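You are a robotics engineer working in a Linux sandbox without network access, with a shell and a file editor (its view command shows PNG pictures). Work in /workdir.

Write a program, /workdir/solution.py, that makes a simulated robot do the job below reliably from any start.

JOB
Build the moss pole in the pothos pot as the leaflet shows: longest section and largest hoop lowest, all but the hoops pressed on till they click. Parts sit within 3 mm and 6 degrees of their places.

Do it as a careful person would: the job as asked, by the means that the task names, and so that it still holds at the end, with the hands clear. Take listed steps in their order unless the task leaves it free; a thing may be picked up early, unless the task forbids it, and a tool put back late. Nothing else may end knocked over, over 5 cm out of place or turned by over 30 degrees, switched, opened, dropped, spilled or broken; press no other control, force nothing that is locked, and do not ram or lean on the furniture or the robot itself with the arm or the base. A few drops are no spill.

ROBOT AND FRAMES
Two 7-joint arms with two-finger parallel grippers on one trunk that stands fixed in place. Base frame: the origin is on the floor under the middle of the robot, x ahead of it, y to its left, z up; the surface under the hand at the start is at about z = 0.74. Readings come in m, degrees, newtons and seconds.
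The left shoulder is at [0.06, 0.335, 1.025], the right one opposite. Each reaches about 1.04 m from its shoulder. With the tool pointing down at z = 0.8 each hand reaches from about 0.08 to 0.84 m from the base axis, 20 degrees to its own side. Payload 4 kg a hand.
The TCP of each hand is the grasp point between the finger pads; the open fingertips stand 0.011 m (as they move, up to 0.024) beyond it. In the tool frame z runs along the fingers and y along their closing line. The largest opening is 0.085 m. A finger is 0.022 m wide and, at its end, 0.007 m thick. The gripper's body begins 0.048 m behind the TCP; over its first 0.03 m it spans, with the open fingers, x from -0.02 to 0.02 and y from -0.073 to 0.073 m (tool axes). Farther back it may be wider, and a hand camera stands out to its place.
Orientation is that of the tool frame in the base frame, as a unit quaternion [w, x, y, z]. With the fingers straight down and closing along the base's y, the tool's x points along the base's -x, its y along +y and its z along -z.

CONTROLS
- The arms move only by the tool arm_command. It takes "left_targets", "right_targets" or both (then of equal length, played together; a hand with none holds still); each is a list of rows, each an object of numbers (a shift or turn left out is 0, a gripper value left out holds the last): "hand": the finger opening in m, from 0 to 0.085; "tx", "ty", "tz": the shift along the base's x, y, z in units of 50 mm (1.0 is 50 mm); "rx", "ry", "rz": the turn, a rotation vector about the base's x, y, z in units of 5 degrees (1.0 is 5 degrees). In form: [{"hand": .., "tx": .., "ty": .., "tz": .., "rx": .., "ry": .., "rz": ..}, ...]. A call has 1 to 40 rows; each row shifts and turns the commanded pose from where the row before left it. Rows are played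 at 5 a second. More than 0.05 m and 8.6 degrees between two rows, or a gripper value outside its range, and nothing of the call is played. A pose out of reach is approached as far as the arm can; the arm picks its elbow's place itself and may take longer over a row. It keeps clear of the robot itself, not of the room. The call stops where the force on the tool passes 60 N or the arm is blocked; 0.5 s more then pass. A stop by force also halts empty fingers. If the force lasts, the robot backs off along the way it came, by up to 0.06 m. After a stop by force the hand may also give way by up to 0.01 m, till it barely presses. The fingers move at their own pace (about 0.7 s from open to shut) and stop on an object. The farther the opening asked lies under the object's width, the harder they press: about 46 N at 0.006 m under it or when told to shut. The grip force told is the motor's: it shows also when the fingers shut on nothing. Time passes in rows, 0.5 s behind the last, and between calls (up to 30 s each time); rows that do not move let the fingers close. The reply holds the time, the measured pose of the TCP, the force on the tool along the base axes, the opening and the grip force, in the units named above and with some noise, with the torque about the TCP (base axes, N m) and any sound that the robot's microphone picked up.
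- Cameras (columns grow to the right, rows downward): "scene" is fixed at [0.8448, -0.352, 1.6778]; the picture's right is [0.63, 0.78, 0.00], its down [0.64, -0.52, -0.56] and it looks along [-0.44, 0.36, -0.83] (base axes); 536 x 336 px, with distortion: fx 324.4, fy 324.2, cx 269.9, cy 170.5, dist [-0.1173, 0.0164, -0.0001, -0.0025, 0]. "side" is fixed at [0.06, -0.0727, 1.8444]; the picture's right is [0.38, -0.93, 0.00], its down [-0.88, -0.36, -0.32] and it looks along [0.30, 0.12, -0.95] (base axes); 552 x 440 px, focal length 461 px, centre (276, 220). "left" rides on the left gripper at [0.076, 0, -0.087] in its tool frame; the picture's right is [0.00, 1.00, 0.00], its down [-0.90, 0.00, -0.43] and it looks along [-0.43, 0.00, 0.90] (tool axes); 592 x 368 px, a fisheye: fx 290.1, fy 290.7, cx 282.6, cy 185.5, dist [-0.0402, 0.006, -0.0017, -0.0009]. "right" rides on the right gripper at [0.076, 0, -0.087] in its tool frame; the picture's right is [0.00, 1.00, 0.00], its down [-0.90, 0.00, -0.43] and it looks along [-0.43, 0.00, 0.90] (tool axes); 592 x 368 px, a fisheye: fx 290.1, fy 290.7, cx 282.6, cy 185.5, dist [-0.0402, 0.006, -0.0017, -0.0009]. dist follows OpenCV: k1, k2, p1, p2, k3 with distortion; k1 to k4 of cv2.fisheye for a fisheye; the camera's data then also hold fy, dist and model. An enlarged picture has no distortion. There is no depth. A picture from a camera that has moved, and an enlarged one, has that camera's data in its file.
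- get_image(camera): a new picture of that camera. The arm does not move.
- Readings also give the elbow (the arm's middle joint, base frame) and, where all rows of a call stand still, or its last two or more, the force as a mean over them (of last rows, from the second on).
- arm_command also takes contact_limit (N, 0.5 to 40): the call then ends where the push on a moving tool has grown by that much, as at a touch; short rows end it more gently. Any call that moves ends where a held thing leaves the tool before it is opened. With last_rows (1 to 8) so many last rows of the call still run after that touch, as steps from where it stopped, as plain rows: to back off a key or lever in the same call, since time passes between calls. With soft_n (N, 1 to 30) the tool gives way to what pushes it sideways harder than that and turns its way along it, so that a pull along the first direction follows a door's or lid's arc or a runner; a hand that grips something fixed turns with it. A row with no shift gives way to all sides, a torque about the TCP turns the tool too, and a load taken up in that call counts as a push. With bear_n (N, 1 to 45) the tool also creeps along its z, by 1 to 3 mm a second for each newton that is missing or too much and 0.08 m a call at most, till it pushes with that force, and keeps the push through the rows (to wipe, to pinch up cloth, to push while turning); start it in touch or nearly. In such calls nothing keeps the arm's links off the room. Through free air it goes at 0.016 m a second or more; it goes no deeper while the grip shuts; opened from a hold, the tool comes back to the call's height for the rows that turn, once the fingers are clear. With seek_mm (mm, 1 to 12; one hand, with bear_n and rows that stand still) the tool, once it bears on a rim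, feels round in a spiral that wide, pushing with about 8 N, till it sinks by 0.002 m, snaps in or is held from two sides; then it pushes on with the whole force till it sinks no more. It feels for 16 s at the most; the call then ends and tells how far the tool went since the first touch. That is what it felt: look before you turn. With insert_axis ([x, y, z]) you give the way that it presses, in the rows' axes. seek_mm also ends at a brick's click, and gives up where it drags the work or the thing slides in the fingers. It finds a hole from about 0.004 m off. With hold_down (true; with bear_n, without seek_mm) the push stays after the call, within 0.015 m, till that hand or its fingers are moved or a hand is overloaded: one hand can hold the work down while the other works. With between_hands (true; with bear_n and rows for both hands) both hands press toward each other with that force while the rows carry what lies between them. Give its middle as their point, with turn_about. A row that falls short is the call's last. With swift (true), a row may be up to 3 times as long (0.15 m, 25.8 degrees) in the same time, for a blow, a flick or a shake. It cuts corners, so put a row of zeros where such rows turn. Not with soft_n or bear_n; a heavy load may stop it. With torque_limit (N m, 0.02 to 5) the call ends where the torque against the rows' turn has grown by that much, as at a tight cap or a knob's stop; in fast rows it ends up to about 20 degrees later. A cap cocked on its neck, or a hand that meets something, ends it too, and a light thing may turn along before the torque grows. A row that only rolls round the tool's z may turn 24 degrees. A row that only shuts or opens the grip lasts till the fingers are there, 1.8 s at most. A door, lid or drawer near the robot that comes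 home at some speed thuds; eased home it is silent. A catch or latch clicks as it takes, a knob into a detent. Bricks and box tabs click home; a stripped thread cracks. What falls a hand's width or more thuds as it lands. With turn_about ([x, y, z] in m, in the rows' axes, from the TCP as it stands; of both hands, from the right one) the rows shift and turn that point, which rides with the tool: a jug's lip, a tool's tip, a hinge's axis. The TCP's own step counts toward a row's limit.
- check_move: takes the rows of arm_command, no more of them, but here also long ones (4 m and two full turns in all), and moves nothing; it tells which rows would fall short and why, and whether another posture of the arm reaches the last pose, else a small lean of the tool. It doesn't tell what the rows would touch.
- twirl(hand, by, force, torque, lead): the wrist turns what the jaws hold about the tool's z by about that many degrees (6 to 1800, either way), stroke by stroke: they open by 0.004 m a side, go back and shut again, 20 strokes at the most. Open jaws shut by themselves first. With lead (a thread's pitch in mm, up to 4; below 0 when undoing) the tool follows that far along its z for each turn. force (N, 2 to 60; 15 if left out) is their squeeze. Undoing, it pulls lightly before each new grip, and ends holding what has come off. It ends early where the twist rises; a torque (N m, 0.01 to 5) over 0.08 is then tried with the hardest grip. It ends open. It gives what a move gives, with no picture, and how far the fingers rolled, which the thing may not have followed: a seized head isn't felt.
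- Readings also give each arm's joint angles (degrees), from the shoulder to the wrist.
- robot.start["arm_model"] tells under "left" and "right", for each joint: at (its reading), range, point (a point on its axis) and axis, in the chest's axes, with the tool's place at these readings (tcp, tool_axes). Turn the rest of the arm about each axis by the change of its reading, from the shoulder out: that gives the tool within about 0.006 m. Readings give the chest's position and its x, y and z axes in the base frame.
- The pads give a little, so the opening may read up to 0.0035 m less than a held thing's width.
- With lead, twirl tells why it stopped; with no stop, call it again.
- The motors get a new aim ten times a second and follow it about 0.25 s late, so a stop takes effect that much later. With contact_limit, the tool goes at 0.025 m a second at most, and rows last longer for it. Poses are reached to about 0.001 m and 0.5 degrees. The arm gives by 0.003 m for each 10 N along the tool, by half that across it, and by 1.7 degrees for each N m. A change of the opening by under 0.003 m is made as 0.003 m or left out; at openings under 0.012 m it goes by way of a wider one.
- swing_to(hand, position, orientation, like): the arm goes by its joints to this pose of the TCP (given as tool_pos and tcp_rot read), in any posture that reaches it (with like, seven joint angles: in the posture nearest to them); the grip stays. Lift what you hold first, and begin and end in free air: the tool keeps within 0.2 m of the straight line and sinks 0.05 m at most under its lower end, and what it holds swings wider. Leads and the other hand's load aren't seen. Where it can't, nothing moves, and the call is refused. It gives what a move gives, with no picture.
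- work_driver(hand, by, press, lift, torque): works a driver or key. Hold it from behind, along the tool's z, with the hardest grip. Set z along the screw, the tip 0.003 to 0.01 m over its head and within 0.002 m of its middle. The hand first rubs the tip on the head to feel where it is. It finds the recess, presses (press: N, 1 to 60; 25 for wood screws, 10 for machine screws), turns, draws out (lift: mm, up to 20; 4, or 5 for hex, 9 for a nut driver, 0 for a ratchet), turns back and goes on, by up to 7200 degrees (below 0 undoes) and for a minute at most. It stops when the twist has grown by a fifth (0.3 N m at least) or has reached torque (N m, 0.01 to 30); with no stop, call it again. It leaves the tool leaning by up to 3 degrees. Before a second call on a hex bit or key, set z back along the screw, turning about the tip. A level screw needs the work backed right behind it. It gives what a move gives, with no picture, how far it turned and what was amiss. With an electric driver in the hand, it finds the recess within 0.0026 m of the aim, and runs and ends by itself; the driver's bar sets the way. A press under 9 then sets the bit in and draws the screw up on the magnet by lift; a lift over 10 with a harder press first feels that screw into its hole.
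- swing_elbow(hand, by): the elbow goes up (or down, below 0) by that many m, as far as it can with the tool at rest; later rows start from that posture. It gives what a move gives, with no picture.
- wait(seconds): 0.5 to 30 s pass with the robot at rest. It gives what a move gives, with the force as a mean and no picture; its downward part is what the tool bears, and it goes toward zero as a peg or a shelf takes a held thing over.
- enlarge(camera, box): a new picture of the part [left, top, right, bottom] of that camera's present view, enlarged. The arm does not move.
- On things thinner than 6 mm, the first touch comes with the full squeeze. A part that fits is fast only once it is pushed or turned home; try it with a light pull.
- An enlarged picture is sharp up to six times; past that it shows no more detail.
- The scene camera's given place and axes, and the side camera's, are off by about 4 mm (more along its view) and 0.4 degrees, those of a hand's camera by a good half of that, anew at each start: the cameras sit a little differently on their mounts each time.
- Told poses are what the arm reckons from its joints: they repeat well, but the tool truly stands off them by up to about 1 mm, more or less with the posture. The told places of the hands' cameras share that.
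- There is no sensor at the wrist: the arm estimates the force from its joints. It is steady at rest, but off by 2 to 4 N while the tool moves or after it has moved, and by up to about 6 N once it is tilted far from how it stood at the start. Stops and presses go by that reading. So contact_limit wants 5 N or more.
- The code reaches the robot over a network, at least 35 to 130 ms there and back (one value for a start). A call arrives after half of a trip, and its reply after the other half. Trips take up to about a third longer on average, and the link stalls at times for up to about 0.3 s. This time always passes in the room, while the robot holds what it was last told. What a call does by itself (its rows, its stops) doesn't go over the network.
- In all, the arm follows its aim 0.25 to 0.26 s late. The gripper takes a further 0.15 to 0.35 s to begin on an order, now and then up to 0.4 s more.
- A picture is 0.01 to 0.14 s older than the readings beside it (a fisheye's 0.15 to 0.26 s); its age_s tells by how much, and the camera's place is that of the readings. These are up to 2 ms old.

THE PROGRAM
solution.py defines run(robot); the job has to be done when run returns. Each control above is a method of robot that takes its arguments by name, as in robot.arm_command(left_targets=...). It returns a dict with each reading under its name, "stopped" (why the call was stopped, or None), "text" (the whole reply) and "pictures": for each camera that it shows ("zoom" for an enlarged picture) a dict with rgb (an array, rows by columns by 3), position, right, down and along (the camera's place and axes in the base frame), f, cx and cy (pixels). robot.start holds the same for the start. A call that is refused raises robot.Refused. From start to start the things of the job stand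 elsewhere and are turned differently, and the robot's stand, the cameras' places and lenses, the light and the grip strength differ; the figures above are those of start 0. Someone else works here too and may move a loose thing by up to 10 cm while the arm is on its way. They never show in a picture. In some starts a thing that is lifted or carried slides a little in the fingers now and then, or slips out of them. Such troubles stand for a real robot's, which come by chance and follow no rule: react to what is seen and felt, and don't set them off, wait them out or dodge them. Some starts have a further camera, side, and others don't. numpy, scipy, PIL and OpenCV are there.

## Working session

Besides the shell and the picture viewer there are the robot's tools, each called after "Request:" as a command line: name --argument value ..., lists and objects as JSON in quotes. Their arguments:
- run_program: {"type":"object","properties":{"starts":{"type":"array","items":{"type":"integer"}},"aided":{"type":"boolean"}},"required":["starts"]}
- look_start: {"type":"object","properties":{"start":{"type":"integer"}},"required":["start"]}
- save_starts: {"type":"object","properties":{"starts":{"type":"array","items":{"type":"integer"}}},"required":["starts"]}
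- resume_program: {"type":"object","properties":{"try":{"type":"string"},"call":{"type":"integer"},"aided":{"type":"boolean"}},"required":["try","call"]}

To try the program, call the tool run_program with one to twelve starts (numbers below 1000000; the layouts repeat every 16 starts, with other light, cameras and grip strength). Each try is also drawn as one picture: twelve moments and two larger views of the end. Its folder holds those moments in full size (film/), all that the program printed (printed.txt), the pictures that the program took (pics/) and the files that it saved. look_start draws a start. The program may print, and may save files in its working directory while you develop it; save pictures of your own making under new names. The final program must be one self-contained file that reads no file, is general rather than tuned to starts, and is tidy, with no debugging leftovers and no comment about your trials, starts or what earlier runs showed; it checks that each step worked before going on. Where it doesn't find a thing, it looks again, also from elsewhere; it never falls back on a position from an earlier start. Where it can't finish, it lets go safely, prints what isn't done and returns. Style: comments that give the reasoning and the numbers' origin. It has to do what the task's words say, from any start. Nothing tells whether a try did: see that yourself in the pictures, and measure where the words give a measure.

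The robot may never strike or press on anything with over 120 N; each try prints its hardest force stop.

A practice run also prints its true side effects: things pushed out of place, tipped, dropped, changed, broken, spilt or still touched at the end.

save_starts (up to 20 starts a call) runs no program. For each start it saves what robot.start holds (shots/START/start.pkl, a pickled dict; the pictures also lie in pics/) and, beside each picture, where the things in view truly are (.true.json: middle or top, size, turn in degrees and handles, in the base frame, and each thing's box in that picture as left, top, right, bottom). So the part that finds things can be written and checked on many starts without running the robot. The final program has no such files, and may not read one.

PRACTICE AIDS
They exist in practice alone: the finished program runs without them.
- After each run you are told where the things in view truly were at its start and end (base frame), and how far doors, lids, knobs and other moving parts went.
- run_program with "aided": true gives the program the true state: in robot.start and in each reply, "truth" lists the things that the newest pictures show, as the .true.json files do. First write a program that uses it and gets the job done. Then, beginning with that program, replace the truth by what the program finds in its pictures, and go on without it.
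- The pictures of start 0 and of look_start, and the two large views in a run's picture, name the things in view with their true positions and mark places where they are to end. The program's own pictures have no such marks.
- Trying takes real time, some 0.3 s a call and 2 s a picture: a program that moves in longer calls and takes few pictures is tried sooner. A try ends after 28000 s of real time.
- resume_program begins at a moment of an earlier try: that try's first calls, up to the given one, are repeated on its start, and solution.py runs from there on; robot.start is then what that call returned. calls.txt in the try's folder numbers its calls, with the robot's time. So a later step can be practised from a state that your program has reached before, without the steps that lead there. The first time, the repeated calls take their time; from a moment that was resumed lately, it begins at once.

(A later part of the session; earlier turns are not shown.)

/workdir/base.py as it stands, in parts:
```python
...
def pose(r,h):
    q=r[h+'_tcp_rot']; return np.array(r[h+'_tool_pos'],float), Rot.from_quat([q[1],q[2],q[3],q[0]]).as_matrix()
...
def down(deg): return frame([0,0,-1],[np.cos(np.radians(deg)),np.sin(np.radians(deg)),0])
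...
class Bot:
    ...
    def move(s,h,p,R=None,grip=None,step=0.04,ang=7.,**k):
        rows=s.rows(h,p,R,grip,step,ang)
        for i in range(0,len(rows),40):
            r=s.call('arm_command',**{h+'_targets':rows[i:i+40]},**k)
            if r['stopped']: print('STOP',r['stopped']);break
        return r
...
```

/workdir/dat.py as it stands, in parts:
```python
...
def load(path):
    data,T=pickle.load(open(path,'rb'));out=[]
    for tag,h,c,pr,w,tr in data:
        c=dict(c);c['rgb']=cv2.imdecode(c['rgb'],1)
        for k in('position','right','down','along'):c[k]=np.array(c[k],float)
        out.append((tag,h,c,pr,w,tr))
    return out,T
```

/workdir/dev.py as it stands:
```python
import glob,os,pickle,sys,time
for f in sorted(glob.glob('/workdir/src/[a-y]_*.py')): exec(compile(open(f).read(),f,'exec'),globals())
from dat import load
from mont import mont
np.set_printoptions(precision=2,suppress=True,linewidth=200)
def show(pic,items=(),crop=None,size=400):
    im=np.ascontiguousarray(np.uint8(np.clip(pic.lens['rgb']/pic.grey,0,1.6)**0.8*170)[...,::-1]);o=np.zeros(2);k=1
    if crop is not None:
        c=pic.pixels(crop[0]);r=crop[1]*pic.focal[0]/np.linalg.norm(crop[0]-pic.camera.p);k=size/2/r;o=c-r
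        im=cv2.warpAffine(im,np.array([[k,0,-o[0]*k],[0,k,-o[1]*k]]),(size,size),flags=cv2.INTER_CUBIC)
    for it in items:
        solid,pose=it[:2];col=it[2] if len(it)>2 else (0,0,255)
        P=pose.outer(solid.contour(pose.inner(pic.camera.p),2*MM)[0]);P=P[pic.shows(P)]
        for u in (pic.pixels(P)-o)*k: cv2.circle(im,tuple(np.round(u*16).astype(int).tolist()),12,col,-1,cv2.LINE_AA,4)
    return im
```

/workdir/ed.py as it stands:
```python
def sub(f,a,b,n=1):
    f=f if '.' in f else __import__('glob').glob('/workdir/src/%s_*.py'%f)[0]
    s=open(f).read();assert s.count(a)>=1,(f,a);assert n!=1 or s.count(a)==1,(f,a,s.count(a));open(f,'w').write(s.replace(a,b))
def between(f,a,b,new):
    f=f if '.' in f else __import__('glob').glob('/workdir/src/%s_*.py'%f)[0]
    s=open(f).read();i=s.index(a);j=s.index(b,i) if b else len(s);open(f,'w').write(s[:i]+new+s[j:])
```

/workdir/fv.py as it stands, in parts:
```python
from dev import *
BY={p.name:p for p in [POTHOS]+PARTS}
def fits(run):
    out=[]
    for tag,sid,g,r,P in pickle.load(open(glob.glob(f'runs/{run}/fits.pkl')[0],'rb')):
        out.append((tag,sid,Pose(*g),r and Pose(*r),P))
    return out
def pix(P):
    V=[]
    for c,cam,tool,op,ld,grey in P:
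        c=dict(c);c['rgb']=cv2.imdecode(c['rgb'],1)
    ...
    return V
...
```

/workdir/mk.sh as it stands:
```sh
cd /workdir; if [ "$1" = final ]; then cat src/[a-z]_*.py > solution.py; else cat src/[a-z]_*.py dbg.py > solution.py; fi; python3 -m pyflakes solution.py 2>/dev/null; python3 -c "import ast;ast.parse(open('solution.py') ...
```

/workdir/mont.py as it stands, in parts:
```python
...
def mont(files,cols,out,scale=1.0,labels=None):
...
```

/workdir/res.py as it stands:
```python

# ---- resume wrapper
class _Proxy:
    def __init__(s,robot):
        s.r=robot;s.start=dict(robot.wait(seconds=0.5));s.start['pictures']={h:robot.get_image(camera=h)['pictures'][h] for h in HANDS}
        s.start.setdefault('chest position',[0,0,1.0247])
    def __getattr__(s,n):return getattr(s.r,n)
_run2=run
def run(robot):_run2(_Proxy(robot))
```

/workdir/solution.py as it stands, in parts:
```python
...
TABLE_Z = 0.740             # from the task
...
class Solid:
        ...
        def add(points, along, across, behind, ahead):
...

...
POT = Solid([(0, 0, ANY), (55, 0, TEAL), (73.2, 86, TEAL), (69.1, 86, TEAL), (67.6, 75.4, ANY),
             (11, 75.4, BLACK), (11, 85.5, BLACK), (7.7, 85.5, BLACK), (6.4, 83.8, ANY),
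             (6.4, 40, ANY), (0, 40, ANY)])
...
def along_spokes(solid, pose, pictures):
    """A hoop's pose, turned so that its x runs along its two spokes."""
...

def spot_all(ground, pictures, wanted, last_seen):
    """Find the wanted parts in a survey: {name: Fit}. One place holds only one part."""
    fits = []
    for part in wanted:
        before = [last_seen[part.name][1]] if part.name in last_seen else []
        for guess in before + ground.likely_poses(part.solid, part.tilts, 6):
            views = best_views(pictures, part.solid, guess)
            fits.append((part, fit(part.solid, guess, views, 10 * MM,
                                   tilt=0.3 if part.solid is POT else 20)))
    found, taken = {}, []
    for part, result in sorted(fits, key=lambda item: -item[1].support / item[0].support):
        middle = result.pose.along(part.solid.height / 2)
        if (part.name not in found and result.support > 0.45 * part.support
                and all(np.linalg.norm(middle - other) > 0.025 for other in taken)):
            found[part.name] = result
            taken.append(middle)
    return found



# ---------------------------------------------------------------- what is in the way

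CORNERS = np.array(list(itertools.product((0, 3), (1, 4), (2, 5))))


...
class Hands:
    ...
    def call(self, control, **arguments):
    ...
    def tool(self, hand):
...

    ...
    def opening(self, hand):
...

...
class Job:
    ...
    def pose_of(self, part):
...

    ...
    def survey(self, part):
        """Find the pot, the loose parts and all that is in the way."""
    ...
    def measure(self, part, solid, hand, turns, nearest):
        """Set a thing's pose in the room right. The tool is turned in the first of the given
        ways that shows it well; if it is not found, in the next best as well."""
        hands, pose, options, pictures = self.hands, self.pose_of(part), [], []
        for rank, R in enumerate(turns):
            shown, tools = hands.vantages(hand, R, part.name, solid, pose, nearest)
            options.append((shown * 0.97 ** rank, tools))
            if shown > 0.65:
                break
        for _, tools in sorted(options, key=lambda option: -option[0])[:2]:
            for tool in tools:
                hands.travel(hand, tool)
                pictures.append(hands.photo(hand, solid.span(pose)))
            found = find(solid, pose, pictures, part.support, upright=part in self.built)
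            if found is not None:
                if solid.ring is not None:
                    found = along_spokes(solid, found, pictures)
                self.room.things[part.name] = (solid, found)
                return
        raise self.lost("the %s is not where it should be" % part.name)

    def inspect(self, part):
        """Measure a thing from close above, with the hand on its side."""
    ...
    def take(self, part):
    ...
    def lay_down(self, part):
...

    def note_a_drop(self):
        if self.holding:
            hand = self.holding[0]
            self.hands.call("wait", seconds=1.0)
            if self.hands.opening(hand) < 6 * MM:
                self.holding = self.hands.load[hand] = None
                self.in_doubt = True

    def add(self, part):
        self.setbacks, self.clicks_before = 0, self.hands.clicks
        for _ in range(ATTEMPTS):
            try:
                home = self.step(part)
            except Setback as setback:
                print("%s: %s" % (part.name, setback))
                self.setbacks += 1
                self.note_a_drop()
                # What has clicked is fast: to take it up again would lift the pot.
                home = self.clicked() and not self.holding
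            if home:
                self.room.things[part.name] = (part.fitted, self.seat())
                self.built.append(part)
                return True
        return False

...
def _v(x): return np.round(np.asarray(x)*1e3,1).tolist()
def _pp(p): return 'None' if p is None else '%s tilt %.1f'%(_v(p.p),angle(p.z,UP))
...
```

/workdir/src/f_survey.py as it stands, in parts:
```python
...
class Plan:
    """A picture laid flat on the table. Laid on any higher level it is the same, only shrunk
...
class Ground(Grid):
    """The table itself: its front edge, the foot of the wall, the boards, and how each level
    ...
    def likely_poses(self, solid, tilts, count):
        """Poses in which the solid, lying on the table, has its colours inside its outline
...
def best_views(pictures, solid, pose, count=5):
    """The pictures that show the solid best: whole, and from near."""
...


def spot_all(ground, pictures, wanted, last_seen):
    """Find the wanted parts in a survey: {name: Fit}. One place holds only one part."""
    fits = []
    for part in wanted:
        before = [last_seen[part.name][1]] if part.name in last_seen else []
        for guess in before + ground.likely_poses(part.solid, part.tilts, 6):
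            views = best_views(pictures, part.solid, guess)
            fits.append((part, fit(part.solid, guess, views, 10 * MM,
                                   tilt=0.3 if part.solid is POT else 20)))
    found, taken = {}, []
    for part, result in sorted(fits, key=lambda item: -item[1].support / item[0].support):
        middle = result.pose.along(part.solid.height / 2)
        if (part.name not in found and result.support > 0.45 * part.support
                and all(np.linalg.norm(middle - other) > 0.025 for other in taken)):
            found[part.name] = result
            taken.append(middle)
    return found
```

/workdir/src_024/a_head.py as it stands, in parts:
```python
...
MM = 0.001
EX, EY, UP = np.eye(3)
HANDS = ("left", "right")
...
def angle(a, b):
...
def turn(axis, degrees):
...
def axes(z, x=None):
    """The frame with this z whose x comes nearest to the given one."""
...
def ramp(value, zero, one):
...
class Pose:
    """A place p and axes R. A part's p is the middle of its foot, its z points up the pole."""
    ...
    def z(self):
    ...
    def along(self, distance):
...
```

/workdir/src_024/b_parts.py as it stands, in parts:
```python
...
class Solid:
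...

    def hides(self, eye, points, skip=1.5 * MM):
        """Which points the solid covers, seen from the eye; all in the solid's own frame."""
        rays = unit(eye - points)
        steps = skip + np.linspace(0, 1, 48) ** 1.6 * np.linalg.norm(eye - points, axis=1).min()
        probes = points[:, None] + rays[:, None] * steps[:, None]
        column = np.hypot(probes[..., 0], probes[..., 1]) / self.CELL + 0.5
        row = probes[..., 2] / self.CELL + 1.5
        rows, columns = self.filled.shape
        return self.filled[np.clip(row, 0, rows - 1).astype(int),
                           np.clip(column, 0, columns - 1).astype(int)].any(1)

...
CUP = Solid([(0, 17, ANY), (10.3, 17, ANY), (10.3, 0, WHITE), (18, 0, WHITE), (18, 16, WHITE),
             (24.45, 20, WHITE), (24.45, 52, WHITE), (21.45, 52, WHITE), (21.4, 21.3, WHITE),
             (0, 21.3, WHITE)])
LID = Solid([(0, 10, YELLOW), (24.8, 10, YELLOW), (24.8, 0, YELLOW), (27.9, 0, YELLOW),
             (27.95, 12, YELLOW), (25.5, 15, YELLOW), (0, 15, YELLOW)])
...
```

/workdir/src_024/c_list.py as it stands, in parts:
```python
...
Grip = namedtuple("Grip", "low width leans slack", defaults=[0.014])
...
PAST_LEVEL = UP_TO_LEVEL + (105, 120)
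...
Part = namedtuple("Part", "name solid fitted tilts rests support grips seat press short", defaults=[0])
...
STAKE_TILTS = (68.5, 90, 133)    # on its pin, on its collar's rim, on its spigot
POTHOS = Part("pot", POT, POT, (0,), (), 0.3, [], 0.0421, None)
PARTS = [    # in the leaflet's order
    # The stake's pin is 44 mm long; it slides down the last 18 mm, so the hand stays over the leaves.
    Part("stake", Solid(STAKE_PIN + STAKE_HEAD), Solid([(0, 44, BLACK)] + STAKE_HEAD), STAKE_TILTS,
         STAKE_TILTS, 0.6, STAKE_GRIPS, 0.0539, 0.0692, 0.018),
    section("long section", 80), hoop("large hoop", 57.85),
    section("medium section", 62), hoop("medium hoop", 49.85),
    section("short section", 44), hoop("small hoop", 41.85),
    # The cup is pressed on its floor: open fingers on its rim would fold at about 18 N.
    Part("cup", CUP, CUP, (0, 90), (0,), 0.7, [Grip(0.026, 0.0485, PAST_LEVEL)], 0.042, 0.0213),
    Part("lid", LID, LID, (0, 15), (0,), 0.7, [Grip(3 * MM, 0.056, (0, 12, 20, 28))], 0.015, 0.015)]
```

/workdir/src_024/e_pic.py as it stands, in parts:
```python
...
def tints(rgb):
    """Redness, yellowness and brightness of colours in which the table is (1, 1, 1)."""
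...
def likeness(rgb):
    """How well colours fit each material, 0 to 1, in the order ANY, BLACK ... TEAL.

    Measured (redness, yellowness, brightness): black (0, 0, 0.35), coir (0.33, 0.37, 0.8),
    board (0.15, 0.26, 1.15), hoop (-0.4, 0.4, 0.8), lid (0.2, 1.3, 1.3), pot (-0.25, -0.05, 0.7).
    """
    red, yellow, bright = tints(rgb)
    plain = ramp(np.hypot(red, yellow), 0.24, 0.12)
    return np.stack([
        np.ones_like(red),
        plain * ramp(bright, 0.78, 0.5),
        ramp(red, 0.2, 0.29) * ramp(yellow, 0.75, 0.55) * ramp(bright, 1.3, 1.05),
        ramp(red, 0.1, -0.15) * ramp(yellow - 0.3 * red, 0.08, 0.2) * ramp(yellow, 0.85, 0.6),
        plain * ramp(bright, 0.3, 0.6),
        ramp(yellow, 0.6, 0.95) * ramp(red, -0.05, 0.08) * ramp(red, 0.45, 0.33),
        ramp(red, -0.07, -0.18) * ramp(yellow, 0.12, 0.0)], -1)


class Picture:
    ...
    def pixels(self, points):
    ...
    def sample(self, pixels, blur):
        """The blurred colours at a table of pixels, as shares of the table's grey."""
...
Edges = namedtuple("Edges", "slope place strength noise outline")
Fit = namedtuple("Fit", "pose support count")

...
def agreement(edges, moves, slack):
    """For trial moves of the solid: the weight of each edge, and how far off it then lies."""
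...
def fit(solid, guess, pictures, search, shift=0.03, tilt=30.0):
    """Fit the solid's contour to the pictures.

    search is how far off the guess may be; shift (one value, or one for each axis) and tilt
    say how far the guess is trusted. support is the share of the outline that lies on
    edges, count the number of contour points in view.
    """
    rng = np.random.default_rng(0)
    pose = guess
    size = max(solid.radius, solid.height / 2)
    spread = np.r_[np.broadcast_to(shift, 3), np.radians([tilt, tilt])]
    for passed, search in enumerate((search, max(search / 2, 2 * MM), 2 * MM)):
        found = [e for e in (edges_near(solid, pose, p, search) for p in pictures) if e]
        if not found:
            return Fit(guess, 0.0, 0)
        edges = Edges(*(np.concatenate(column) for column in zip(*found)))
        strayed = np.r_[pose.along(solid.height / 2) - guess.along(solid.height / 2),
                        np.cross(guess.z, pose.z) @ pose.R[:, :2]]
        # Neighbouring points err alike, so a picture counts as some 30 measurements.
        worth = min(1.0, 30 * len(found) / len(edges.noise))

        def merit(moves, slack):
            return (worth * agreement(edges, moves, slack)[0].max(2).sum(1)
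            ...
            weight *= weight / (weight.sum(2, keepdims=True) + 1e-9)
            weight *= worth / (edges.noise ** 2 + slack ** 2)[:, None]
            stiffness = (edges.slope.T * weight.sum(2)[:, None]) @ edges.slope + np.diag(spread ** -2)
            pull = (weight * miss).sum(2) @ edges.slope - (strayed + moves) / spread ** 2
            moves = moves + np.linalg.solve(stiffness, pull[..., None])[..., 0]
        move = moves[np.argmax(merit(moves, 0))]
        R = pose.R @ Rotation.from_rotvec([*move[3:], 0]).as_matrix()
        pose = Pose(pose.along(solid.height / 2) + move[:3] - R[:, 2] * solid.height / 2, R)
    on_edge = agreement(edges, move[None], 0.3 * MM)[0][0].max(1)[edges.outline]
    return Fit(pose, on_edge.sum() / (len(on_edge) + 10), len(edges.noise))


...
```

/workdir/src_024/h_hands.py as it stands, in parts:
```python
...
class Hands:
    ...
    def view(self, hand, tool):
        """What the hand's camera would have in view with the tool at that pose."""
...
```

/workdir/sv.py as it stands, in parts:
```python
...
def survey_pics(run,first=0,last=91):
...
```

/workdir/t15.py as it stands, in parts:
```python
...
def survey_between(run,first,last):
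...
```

```bash
cd /workdir; python3 - <<'E'
from ed import *
between('c','    # The cup is pressed on its floor',None,'''    # The cup is pressed on its floor: open fingers on its rim would fold at about 18 N.
    Part("cup", CUP, CUP, (0, 75, 90, 180), (0, 90), 0.7, CUP_GRIPS, 0.042, 0.0213),
    # An overturned lid is stood at 60 degrees and let go: from there it falls on its foot.
    Part("lid", LID, LID, (0, 15, 90, 180), (0, 60, 180), 0.7, LID_GRIPS, 0.015, 0.015)]
''')
sub('c','''POTHOS = Part(''','''# The last grip of the cup and of the lid is for when it lies upside down.
CUP_GRIPS = [Grip(0.026, 0.0485, PAST_LEVEL), Grip(0.017, 0.0485, (120, 135, 150))]
LID_GRIPS = [Grip(3 * MM, 0.056, (0, 12, 20, 28)), Grip(3 * MM, 0.056, (40, 55)),
             Grip(-0.0195, 0.056, (120, 150))]
POTHOS = Part(''')
sub('f','''        for guess in before + ground.likely_poses(part.solid, part.tilts, 6):
''','''        guesses = ground.likely_poses(part.solid, part.tilts, 6)
        if 180 in part.tilts:    # from straight above, both ways up look much alike
            guesses += [part.solid.overturned(guess) for guess in guesses if abs(guess.z[2]) > 0.9]
        for guess in before + guesses:
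''')
sub('b','''    def hides(self, eye''','''    def overturned(self, pose):
        """The pose that has the solid in the same place, upside down."""
        return Pose(pose.along(self.height), pose.R @ turn(EX, 180))

    def hides(self, eye''')
E
cat > t22.py <<'E'
# regression: cup and lid in stored first surveys
from sv import *
for run in sys.argv[1:]:
    V,T=survey_pics(run);A=V['left']+V['right']
    if min(len(v) for v in V.values())<12:print(run,'few');continue
    PL={h:[Plan(p) for p in V[h]] for h in HANDS};G=Ground(PL['left']+PL['right'])
    F=spot_all(G,A,PARTS[7:],{})
    print(run,[(n,None if n not in F else (round(float(np.linalg.norm((F[n].pose.p*1e3-T[n])[:2])),1),round(angle(F[n].pose.z,UP)),round(float(F[n].support),2))) for n in('cup','lid')],flush=True)
E
R=$(cd runs; ls -d 019_* 023_* 024_* | tr '\n' ' '); set -- $R; (OMP_NUM_THREADS=1 python3 t22.py ${@:1:11} > v/a16.txt 2>&1 & OMP_NUM_THREADS=1 python3 t22.py ${@:12} > v/b16.txt 2>&1; wait); cat v/a16.txt v/b16.txt
```

```text
019_start1 [('cup', (0.1, 1, 0.64)), ('lid', (0.6, 19, 0.72))]
019_start10 [('cup', (0.0, 0, 0.71)), ('lid', (0.1, 1, 0.66))]
019_start11 [('cup', (0.1, 0, 0.68)), ('lid', (0.1, 1, 0.77))]
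019_start12 [('cup', (0.1, 0, 0.75)), ('lid', (0.6, 1, 0.8))]
019_start5 [('cup', (0.1, 1, 0.68)), ('lid', (0.1, 1, 0.7))]
019_start9 [('cup', (0.1, 1, 0.65)), ('lid', (0.0, 2, 0.67))]
023_start13 [('cup', (0.1, 0, 0.56)), ('lid', (0.0, 12, 0.7))]
023_start14 [('cup', (0.1, 0, 0.8)), ('lid', (0.2, 1, 0.77))]
023_start15 [('cup', (0.0, 1, 0.72)), ('lid', (0.0, 17, 0.78))]
023_start16 [('cup', (0.1, 1, 0.72)), ('lid', (3.7, 16, 0.79))]
023_start17 [('cup', (0.0, 0, 0.78)), ('lid', (0.1, 18, 0.77))]
023_start18 [('cup', (0.0, 1, 0.76)), ('lid', (0.1, 1, 0.78))]
023_start20 [('cup', (0.0, 1, 0.7)), ('lid', (0.1, 21, 0.72))]
023_start23 [('cup', (0.1, 0, 0.8)), ('lid', (0.0, 1, 0.79))]
024_start17 [('cup', (0.1, 1, 0.77)), ('lid', (0.1, 18, 0.79))]
024_start19 [('cup', (0.0, 0, 0.77)), ('lid', (0.1, 1, 0.8))]
024_start21 [('cup', (0.0, 1, 0.77)), ('lid', (0.0, 1, 0.73))]
024_start22 [('cup', (0.1, 0, 0.68)), ('lid', (0.3, 2, 0.72))]
024_start24 [('cup', (0.1, 0, 0.78)), ('lid', (0.1, 1, 0.76))]
024_start25 [('cup', (0.1, 1, 0.75)), ('lid', (0.1, 3, 0.76))]
024_start26 [('cup', (0.1, 0, 0.73)), ('lid', (0.0, 1, 0.72))]
024_start27 [('cup', (0.1, 0, 0.73)), ('lid', (0.1, 1, 0.79))]
```

```bash
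cd /workdir; cat > exp12.py <<'E'
def _run(robot):
    job=Job(robot);job.survey(PARTS[0]);show=lambda:print({n:(_v(x[1].p),round(angle(x[1].z,UP))) for n,x in job.room.things.items() if n in('cup','lid','small hoop')});show()
    def tr(n):print('   true',[(t['name'],np.round(t['centre'],3).tolist(),t['tilt']) for t in robot.get_image(camera='scene')['truth'] if n in t['name']])
    p=PARTS[6];job.inspect(p);job.take(p);job.lay_down(p);job.survey(PARTS[0]);show()
    for p in (PARTS[8],PARTS[7]):
        try:job.inspect(p);print(p.name,_pp(job.pose_of(p)));tr(p.name)
        except (Setback,KeyError) as e:print(p.name,repr(e))
E
sh mk.sh; cat res.py exp12.py >> solution.py
```

```text
(no output)
```

Request:
resume_program --try "027_start25" --call 55 --aided true

```text
start 25: the program ran to its end; ended at 416 s after 213 calls; force stops 0; side effects: none; picture: runs/029_start25/film.png
truly, at the start (base frame, m): potted pothos middle [0.541, 0.136, 0.815], turned -101.0 degrees; large hoop middle [0.619, -0.096, 0.756], turned 117.0 degrees; medium hoop middle [0.568, -0.243, 0.756], turned -92.0 degrees; small hoop middle [0.451, -0.062, 0.756], turned -75.0 degrees; black stake middle [0.622, 0.313, 0.772], turned -95.0 degrees; long coir section middle [0.464, 0.51, 0.772], turned 92.0 degrees; medium coir section middle [0.46, 0.571, 0.771], turned -120.0 degrees; short coir section middle [0.34, 0.523, 0.772], turned -117.0 degrees; white drip cup middle [0.414, -0.185, 0.775], turned -92.0 degrees; yellow lid middle [0.38, -0.28, 0.756], turned -151.0 degrees; left pole parts board middle [0.478, 0.44, 0.768], turned -88.0 degrees; right pole parts board middle [0.5, -0.163, 0.744], turned -92.0 degrees; pole leaflet middle [0.817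, 0.171, 0.873], turned -89.0 degrees
truly, at the end (base frame, m): potted pothos middle [0.541, 0.136, 0.815], turned -101.0 degrees; large hoop middle [0.619, -0.096, 0.756], turned 117.0 degrees; medium hoop middle [0.568, -0.243, 0.756], turned -92.0 degrees; small hoop middle [0.383, -0.049, 0.756], turned -120.0 degrees; black stake middle [0.622, 0.313, 0.772], turned -95.0 degrees; long coir section middle [0.464, 0.51, 0.772], turned 92.0 degrees; medium coir section middle [0.46, 0.571, 0.771], turned -120.0 degrees; short coir section middle [0.34, 0.523, 0.772], turned -117.0 degrees; white drip cup middle [0.343, -0.303, 0.774], turned 116.0 degrees; yellow lid middle [0.42, -0.214, 0.756], turned 90.0 degrees; right pole parts board middle [0.5, -0.163, 0.744], turned -92.0 degrees; left pole parts board middle [0.478, 0.44, 0.768], turned -88.0 degrees
{'small hoop': ([429.5, -241.3, 759.9], 19), 'cup': ([366.2, -292.5, 766.0], 74)}
{'small hoop': ([381.7, -46.3, 747.1], 1), 'cup': ([366.0, -292.8, 765.5], 73)}
lid KeyError('lid')
cup [365.9, -294.3, 765.9] tilt 72.6
   true [('white drip cup', [0.343, -0.303, 0.774], 73)]
```

```bash
cd /workdir; grep -n survey runs/029_start25/log.txt | cut -c1-50; cat > t21.py <<'E'
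from t15 import *
import re
n=[int(re.search(r'#(\d+)',l).group(1)) for l in open('runs/029_start25/log.txt') if 'survey' in l]
V=survey_between('029_start25',72+n[2],72+n[3]+1);print({h:len(v) for h,v in V.items()});A=V['left']+V['right']
PL={h:[Plan(p) for p in V[h]] for h in HANDS};G=Ground(PL['left']+PL['right']);part=PARTS[8]
for g in G.likely_poses(part.solid,part.tilts,6):
    f=fit(part.solid,g,best_views(A,part.solid,g),10*MM,tilt=20);print(part.name,g.along(part.solid.height/2),g.z,'->',f.pose.along(part.solid.height/2),round(angle(f.pose.z,UP)),round(f.support,2))
g=Pose([0.42,-0.212,0.7635],axes(-UP));B=best_views(A,LID,g,6)
for q in(g,LID.overturned(g)):
    f=fit(LID,q,B[:5],10*MM,tilt=20);print(f.pose.p,f.pose.z,f.support)
for v in B:print([[float(x.round(2)) for x in tints(v.sample(v.pixels(np.array([[p]])),0.5)[0,0])] for p in([0.42,-0.212,0.753],[0.42+0.0263,-0.212,0.7635],[0.46,-0.212,0.748])])
mont([show(v,[],(np.array([0.42,-0.212,0.755]),0.05),300) for v in B],3,'v/a.png')
E
python3 t21.py
```

```text
1:  81.0 #0 > survey 
2: 197.3 #90 < survey ({'stake': [589.2, 319.4, 77
13: 280.7 #120 > survey 
14: 377.7 #197 < survey ({'stake': [589.2, 319.5, 
{'left': 4, 'right': 12}
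lid [ 0.42 -0.21  0.75] [ 0.  0. -1.] -> [ 0.42 -0.21  0.75] 168 0.26
lid [0.69 0.74 0.77] [ 0.97 -0.26  0.  ] -> [0.68 0.74 0.78] 87 0.14
lid [0.69 0.77 0.77] [ 0.87 -0.5   0.  ] -> [0.69 0.77 0.77] 93 0.08
lid [0.7  0.75 0.75] [ 0.  0. -1.] -> [0.7  0.75 0.76] 163 0.13
lid [0.69 0.72 0.77] [0.97 0.26 0.  ] -> [0.68 0.72 0.79] 98 0.1
lid [0.68 0.69 0.77] [0.97 0.26 0.  ] -> [0.67 0.69 0.77] 77 0.05
[ 0.42 -0.21  0.75] [-0.14 -0.16 -0.98] 0.2540047447634388
[ 0.42 -0.21  0.75] [-0.16 -0.2   0.97] 0.2942575194355539
[[0.15000000596046448, 0.4699999988079071, 1.5800000429153442], [0.1599999964237213, 0.46000000834465027, 1.3700000047683716], [0.12999999523162842, 0.1899999976158142, 1.399999976158142]]
[[0.1899999976158142, 0.8799999952316284, 1.2200000286102295], [0.18000000715255737, 0.6299999952316284, 1.1200000047683716], [0.14000000059604645, 0.2199999988079071, 1.2200000286102295]]
[[0.15000000596046448, 0.47999998927116394, 1.4600000381469727], [0.15000000596046448, 0.4699999988079071, 1.3600000143051147], [0.12999999523162842, 0.1899999976158142, 1.3300000429153442]]
[[0.20000000298023224, 0.9300000071525574, 1.0099999904632568], [0.1899999976158142, 0.7099999785423279, 0.8799999952316284], [0.1599999964237213, 0.23999999463558197, 0.9300000071525574]]
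[[0.18000000715255737, 0.6800000071525574, 1.3300000429153442], [0.1899999976158142, 0.5899999737739563, 1.0499999523162842], [0.12999999523162842, 0.1899999976158142, 1.2400000095367432]]
[[0.20000000298023224, 0.9700000286102295, 1.25], [0.20000000298023224, 0.8299999833106995, 1.100000023841858], [0.12999999523162842, 0.2199999988079071, 1.1699999570846558]]
```

View /workdir/v/a.png

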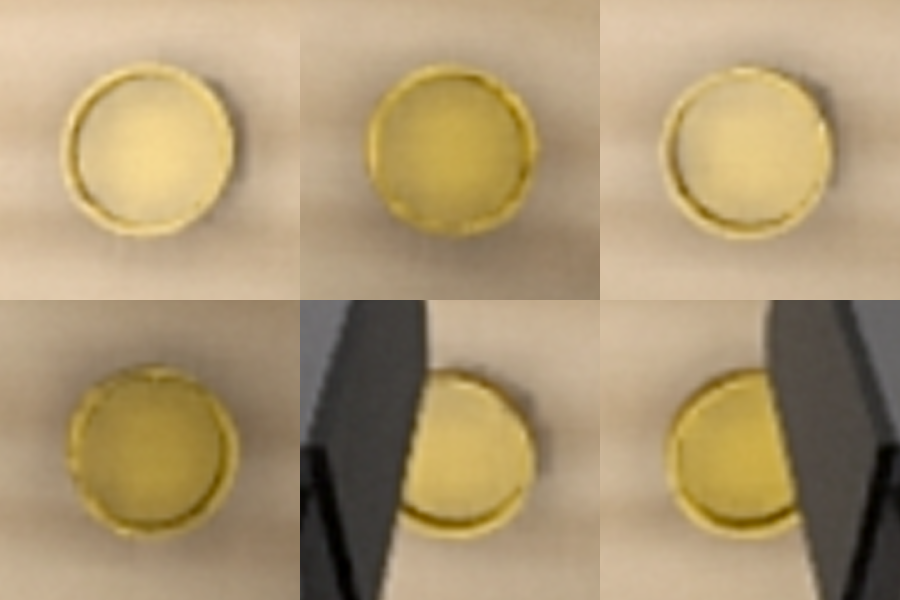

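```bash
cd /workdir; cat > t23.py <<'E'
# stored lid/cup close fits: support as found vs overturned
from fv import *
for run in sorted(os.path.basename(d) for d in glob.glob('runs/02[34]_*')+glob.glob('runs/019_*')):
    o=[]
    for tag,sid,g,r,P in fits(run):
        if sid[0]==sys.argv[1] and r is not None and tag=='find' and len(P)>1:
            so=BY[sid[0]].solid;V=pix(P);a=fit(so,r,V,3*MM);b=fit(so,so.overturned(r),V,6*MM)
            o.append('%.2f/%.2f'%(a.support,b.support)+(' (%.2f/%.2f)'%(a.detail,b.detail) if hasattr(a,'detail') else ''))
    print(run,*o,end=' | ')
E
python3 t23.py lid; echo; python3 - <<'E'
from ed import *
sub('e','''        ramp(yellow, 0.6, 0.95) * ramp(red''','''        ramp(yellow * np.maximum(bright, 1), 0.45, 0.8) * ramp(red''')
sub('e','''lid (0.2, 1.3, 1.3), pot (-0.25, -0.05, 0.7).
''','''lid (0.2, 1.3, 1.3), pot (-0.25, -0.05, 0.7).
    Glare on the lid adds white: (0.15, 0.5, 1.5).
''')
E
echo; python3 t23.py lid; echo; python3 t21.py | head -9
```

```text
019_start1 0.72/0.56 0.57/0.46 | 019_start10 0.81/0.61 0.66/0.54 | 019_start11 0.75/0.62 0.72/0.59 | 019_start12 0.81/0.62 0.73/0.58 | 019_start5 0.73/0.56 0.69/0.56 | 019_start9 0.74/0.61 0.58/0.43 | 023_start13 0.75/0.57 0.57/0.43 | 023_start14 0.73/0.54 0.76/0.55 | 023_start15 0.76/0.58 0.43/0.23 | 023_start16 0.71/0.56 0.73/0.57 | 023_start17 | 023_start18 0.78/0.60 0.74/0.59 | 023_start20 0.72/0.55 0.58/0.38 | 023_start23 0.78/0.59 0.70/0.56 | 024_start17 0.63/0.49 0.69/0.52 | 024_start19 0.79/0.65 0.79/0.63 | 024_start21 0.77/0.60 0.71/0.57 | 024_start22 0.67/0.54 0.64/0.49 0.71/0.52 | 024_start24 0.75/0.60 0.68/0.57 | 024_start25 0.71/0.56 0.83/0.64 0.66/0.52 | 024_start26 0.76/0.58 0.68/0.54 | 024_start27 0.76/0.62 0.76/0.62 | 

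019_start1 0.76/0.59 0.69/0.54 | 019_start10 0.85/0.63 0.73/0.59 | 019_start11 0.79/0.65 0.77/0.62 | 019_start12 0.83/0.63 0.77/0.61 | 019_start5 0.77/0.58 0.74/0.60 | 019_start9 0.78/0.64 0.70/0.51 | 023_start13 0.79/0.60 0.60/0.45 | 023_start14 0.76/0.57 0.81/0.58 | 023_start15 0.80/0.61 0.51/0.28 | 023_start16 0.74/0.58 0.79/0.62 | 023_start17 | 023_start18 0.79/0.62 0.78/0.62 | 023_start20 0.76/0.58 0.70/0.45 | 023_start23 0.81/0.61 0.75/0.60 | 024_start17 0.68/0.52 0.81/0.60 | 024_start19 0.83/0.68 0.82/0.65 | 024_start21 0.81/0.63 0.77/0.62 | 024_start22 0.68/0.55 0.68/0.51 0.80/0.58 | 024_start24 0.78/0.63 0.75/0.62 | 024_start25 0.74/0.58 0.86/0.66 0.75/0.57 | 024_start26 0.79/0.60 0.77/0.60 | 024_start27 0.80/0.65 0.80/0.64 | 
{'left': 4, 'right': 12}
lid [ 0.42 -0.21  0.75] [ 0.  0. -1.] -> [ 0.42 -0.21  0.75] 168 0.35
lid [0.69 0.76 0.77] [ 0.87 -0.5   0.  ] -> [0.7  0.77 0.76] 93 0.14
lid [0.69 0.73 0.77] [0.97 0.26 0.  ] -> [0.68 0.73 0.77] 83 0.24
lid [0.69 0.74 0.77] [ 0.97 -0.26  0.  ] -> [0.68 0.74 0.78] 86 0.23
lid [0.68 0.69 0.77] [1. 0. 0.] -> [0.68 0.7  0.77] 65 0.37
lid [0.68 0.66 0.77] [0.97 0.26 0.  ] -> [0.68 0.67 0.77] 74 0.1
[ 0.42 -0.21  0.75] [-0.13 -0.16 -0.98] 0.3349330640481746
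[ 0.42 -0.21  0.75] [-0.18 -0.19  0.97] 0.42284313300635346
```

```bash
cd /workdir; cat >> t21.py <<'E'
f=fit(LID,g,B[:5],10*MM,tilt=20);f2=fit(LID,g,B[:5],10*MM,tilt=0.3);print(f2.pose.p*1e3,f2.support)
mont([show(v,[(LID,q.pose)],(np.array([0.42,-0.212,0.755]),0.04),330) for q in(f,f2) for v in B[:4]],4,'v/a.png')
E
python3 t21.py | tail -1
```

```text
[ 419.77 -211.69  754.52] 0.3501159210847752
```

View /workdir/v/a.png

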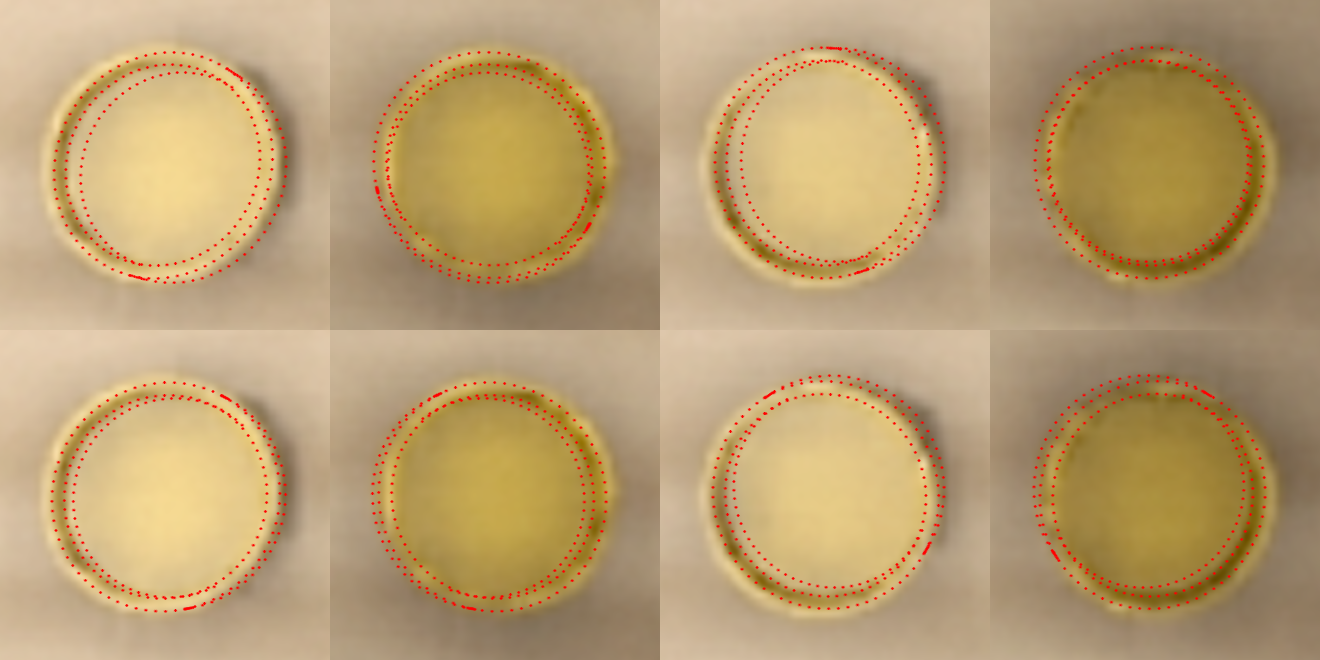

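```bash
cd /workdir; python3 - <<'E'
from ed import *
sub('c','(0, 15, 90, 180), (0, 60, 180)','(0, 15, 180), (0, 60, 180)')
between('f','def spot_all(',None,'''def spot_all(ground, pictures, wanted, last_seen):
    """Find the wanted parts in a survey: {name: Fit}. One place holds only one part."""
    fits = []
    for part in wanted:
        before = [last_seen[part.name][1]] if part.name in last_seen else []
        guesses = ground.likely_poses(part.solid, part.tilts, 6)
        if 180 in part.tilts:    # from straight above, both ways up look much alike
            guesses += [part.solid.overturned(guess) for guess in guesses if abs(guess.z[2]) > 0.9]
        for guess in before + guesses:
            views = best_views(pictures, part.solid, guess)
            result = fit(part.solid, guess, views, 10 * MM, tilt=0.3 if part.solid is POT else 20)
            # What is moved or dropped ends near where it was: a look-alike far off counts less.
            distance = sum(np.linalg.norm(result.pose.p - pose.p) for pose in before)
            fits.append((result.support / part.support * (1 - 0.4 * ramp(distance, 0.2, 0.5)), part, result))
    found, taken = {}, []
    for score, part, result in sorted(fits, key=lambda item: -item[0]):
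        middle = result.pose.along(part.solid.height / 2)
        if (part.name not in found and score > 0.4
                and all(np.linalg.norm(middle - other) > 0.025 for other in taken)):
            found[part.name] = result
            taken.append(middle)
    return found

''')
sub('j','''                    found = along_spokes(solid, found, pictures)
''','''                    found = along_spokes(solid, found, pictures)
                if 180 in part.tilts and part not in self.built:    # which way up is it?
                    found = max((fit(solid, guess, pictures, 6 * MM)
                                 for guess in (found, solid.overturned(found))),
                                key=lambda result: result.support).pose
''')
between('j','    def note_a_drop(self):','    def add(self','''    def note_a_drop(self, part):
        if self.holding:
            hand = self.holding[0]
            self.hands.call("wait", seconds=1.0)
            if self.hands.opening(hand) < 6 * MM:
                below = np.r_[self.hands.tool(hand).p[:2], TABLE_Z]
                self.room.things[part.name] = (part.solid, Pose(below, np.eye(3)))
                self.holding = self.hands.load[hand] = None
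                self.in_doubt = True

''')
sub('j','self.note_a_drop()','self.note_a_drop(part)')
E
cat > exp12.py <<'E'
def _run(robot):
    job=Job(robot);job.room.things={};job.survey(PARTS[0]);show=lambda:print({n:(_v(x[1].p),round(angle(x[1].z,UP))) for n,x in job.room.things.items() if n in('cup','lid','small hoop')});show()
    def tr(n):print('   true',[(t['name'],np.round(t['centre'],3).tolist(),t['tilt']) for t in robot.get_image(camera='scene')['truth'] if n in t['name']])
    job.built=[POTHOS]
    for p in (PARTS[8],PARTS[7]):
        try:
            job.inspect(p);print(p.name,_pp(job.pose_of(p)));tr(p.name)
            job.take(p);job.lay_down(p);tr(p.name);job.inspect(p);print(p.name,_pp(job.pose_of(p)))
        except (Setback,KeyError) as e:print(p.name,repr(e))
E
sh mk.sh; cat res.py exp12.py >> solution.py; sed -n 118,122p runs/029_start25/calls.txt; tail -2 runs/029_start25/calls.txt; grep -n "survey" runs/029_start25/log.txt | cut -c1-40
```

```text
118 164.8 s get_image
119 167.4 s swing_to
120 168.5 s wait
121 168.6 s get_image
122 171.9 s swing_to
267 415.1 s enlarge
268 415.6 s get_image
1:  81.0 #0 > survey 
2: 197.3 #90 < survey ({'stake': [589.2,
13: 280.7 #120 > survey 
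14: 377.7 #197 < survey ({'stake': [589.
```

Request:
resume_program --try "029_start25" --call 192 --aided true

```text
start 25: the program ran to its end; ended at 661 s after 186 calls; force stops 0; side effects: none; picture: runs/030_start25/film.png
truly, at the start (base frame, m): potted pothos middle [0.541, 0.136, 0.815], turned -101.0 degrees; large hoop middle [0.619, -0.096, 0.756], turned 117.0 degrees; medium hoop middle [0.568, -0.243, 0.756], turned -92.0 degrees; small hoop middle [0.451, -0.062, 0.756], turned -75.0 degrees; black stake middle [0.622, 0.313, 0.772], turned -95.0 degrees; long coir section middle [0.464, 0.51, 0.772], turned 92.0 degrees; medium coir section middle [0.46, 0.571, 0.771], turned -120.0 degrees; short coir section middle [0.34, 0.523, 0.772], turned -117.0 degrees; white drip cup middle [0.414, -0.185, 0.775], turned -92.0 degrees; yellow lid middle [0.38, -0.28, 0.756], turned -151.0 degrees; left pole parts board middle [0.478, 0.44, 0.768], turned -88.0 degrees; right pole parts board middle [0.5, -0.163, 0.744], turned -92.0 degrees; pole leaflet middle [0.817, 0.171, 0.873], turned -89.0 degrees
truly, at the end (base frame, m): potted pothos middle [0.541, 0.136, 0.815], turned -101.0 degrees; large hoop middle [0.619, -0.096, 0.756], turned 117.0 degrees; medium hoop middle [0.568, -0.243, 0.756], turned -92.0 degrees; small hoop middle [0.383, -0.049, 0.756], turned -120.0 degrees; black stake middle [0.622, 0.313, 0.772], turned -95.0 degrees; long coir section middle [0.464, 0.51, 0.772], turned 92.0 degrees; medium coir section middle [0.46, 0.571, 0.771], turned -120.0 degrees; short coir section middle [0.34, 0.523, 0.772], turned -117.0 degrees; white drip cup middle [0.382, 0.097, 0.765], turned 120.0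 degrees; yellow lid middle [0.364, 0.239, 0.747], turned -61.0 degrees; right pole parts board middle [0.5, -0.163, 0.744], turned -92.0 degrees
{'small hoop': ([380.8, -45.9, 752.4], 1), 'cup': ([366.1, -292.0, 772.1], 76), 'lid': ([418.5, -211.0, 751.3], 12)}
lid [417.5, -213.5, 756.4] tilt 0.8
   true [('yellow lid', [0.42, -0.214, 0.756], 180)]
   true [('yellow lid', [0.364, 0.239, 0.747], 180)]
lid [365.0, 239.3, 743.0] tilt 0.4
cup [364.7, -292.8, 770.9] tilt 72.8
   true [('white drip cup', [0.343, -0.303, 0.774], 73)]
   true [('white drip cup', [0.382, 0.097, 0.765], 90)]
cup [405.4, 111.1, 764.6] tilt 90.2
```

```bash
cd /workdir; grep -E "find|choose|SETB|!" runs/030_start25/log.txt | cut -c1-130; cat > t24.py <<'E'
from fv import *
F=[f for f in fits('030_start25') if f[1][0]=='lid' and f[0]=='find'];ims=[]
for tag,sid,g,r,P in F:
    V=pix(P);t=Pose([r.p[0],r.p[1],r.p[2]+0.011],axes(-UP))
    for q in (r,LID.overturned(r),t):
        f=fit(LID,q,V,6*MM);print(f.pose.p*1e3,round(angle(f.pose.z,UP)),round(f.support,2))
    ims+=[show(v,[(LID,f.pose)],(r.along(0.005),0.04),400) for v in V]
mont(ims,3,'v/a.png')
E
python3 t24.py
```

```text
 451.2 #101   find F0 n 3 sup 0.85/0.70 d ([-1.0, -2.4, 5.1], 11.5) 1.00
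 451.2 #101 < choose_pick STAGE right m0.5 w56 slack14 th0v tilt1 exit0
 515.0 #118   ! arm_command row 21 (right hand): TOUCH None [('right', [-0.8, 0.3, 0.1], 0.056)]
 546.5 #134   find F2 n 3 sup 0.69/0.70 d ([0.5, -1.2, -4.2], 0.5) 0.56 1.00
 573.5 #147   find F3 n 3 sup 0.77/0.70 d ([-1.4, -0.8, -1.2], 2.9) 0.00 0.33 1.00
 573.5 #147 < choose_pick STAGE right m0.1 w48 slack14 th90v tilt17 exit0
 628.2 #163   ! arm_command row 21 (right hand): TOUCH None [('right', [0.0, 2.5, 0.5], 0.0487)]
 660.4 #179   find F5 n 3 sup 0.76/0.70 d ([1.4, 2.5, -4.5], 0.4) 0.98
[ 417.47 -213.48  756.34] 1 0.84
[ 417.64 -213.52  768.22] 179 0.72
[ 417.65 -213.52  768.21] 179 0.71
[364.97 239.33 742.96] 0 0.69
[365.02 239.28 755.34] 179 0.61
[365.02 239.28 755.34] 179 0.61
```

View /workdir/v/a.png

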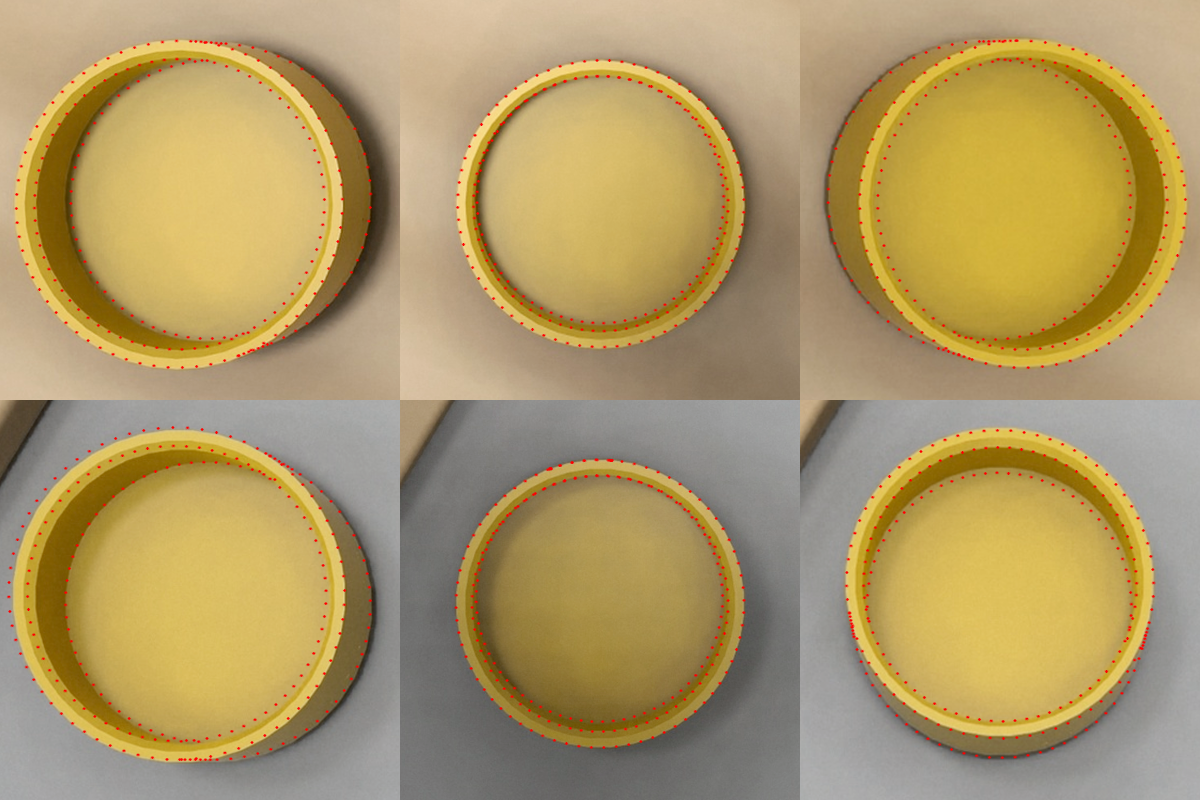

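```bash
cd /workdir; grep -n "\.count\b" src/*.py; python3 - <<'E'
from ed import *
sub('e','Fit = namedtuple("Fit", "pose support count")','Fit = namedtuple("Fit", "pose support detail")')
sub('e','''    edges, count the number of contour points in view.''','''    edges. detail takes in the inner edges too: each found one counts for the fit, each
    missing one against it.''')
sub('e','''    on_edge = agreement(edges, move[None], 0.3 * MM)[0][0].max(1)[edges.outline]
    return Fit(pose, on_edge.sum() / (len(on_edge) + 10), len(edges.noise))''','''    on_edge = agreement(edges, move[None], 0.3 * MM)[0][0].max(1)
    return Fit(pose, on_edge[edges.outline].sum() / (edges.outline.sum() + 10), (on_edge - 0.3).sum())''')
sub('e','return Fit(guess, 0.0, 0)','return Fit(guess, 0.0, 0.0)')
sub('j','''                                key=lambda result: result.support).pose''','''                                key=lambda result: result.detail).pose''')
E
sed -i "s/+glob.glob('runs\/019_\*')/+glob.glob('runs\/019_*')+glob.glob('runs\/030_*')/; s/o.append(.*/o.append('%.0f\/%.0f'%(a.detail,b.detail))/" t23.py; python3 t23.py lid; echo;echo; python3 t23.py cup
```

```text
src/h_hands.py:30:        self.clicks += str(reply.get("heard", "")).count("snap")
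019_start1 119/75 93/44 | 019_start10 101/60 103/67 | 019_start11 104/54 106/67 | 019_start12 100/59 104/58 | 019_start5 90/47 105/69 | 019_start9 89/36 103/42 | 023_start13 137/95 74/19 | 023_start14 101/62 138/70 | 023_start15 124/79 10/-71 | 023_start16 127/89 112/63 | 023_start17 | 023_start18 90/56 128/82 | 023_start20 103/59 101/19 | 023_start23 103/60 113/73 | 024_start17 93/47 132/73 | 024_start19 101/50 116/70 | 024_start21 100/59 108/67 | 024_start22 45/0 84/32 132/71 | 024_start24 81/35 102/68 | 024_start25 83/31 122/72 123/65 | 024_start26 127/80 108/63 | 024_start27 104/49 109/65 | 030_start25 195/242 161/201 | 

019_start1 316/-29 355/-39 335/-43 | 019_start10 261/-15 321/-19 370/-3 | 019_start11 271/-57 270/-25 366/-23 356/2 | 019_start12 311/-5 361/-23 357/-22 | 019_start5 224/-24 334/-28 351/-28 | 019_start9 326/-38 371/-31 337/-35 | 023_start13 293/3 351/-39 343/-38 | 023_start14 309/-1 439/38 373/-51 | 023_start15 301/-31 369/1 351/-67 | 023_start16 183/-24 366/-38 350/-22 | 023_start17 | 023_start18 337/13 391/-6 370/6 | 023_start20 306/-28 374/-42 309/-44 | 023_start23 338/-59 383/-27 381/-16 | 024_start17 314/-61 264/-31 373/-33 361/-57 | 024_start19 267/-31 370/-30 392/-24 | 024_start21 288/-27 341/-46 363/-36 372/-18 | 024_start22 293/6 266/-4 319/-36 374/-23 | 024_start24 339/-9 382/-16 401/-14 | 024_start25 357/-13 381/-21 358/-19 375/-30 345/-31 | 024_start26 241/-19 350/-37 392/-26 | 024_start27 295/-65 290/-49 354/-31 384/-22 | 030_start25 290/-56 276/-44 | 
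```

```bash
cd /workdir; sed -i "s/        s.r=robot;s.start=/        robot.arm_command(left_targets=[{'hand':0.085}],right_targets=[{'hand':0.085}]);s.r=robot;s.start=/" res.py; sh mk.sh; cat res.py >> solution.py
```

```text
(no output)
```

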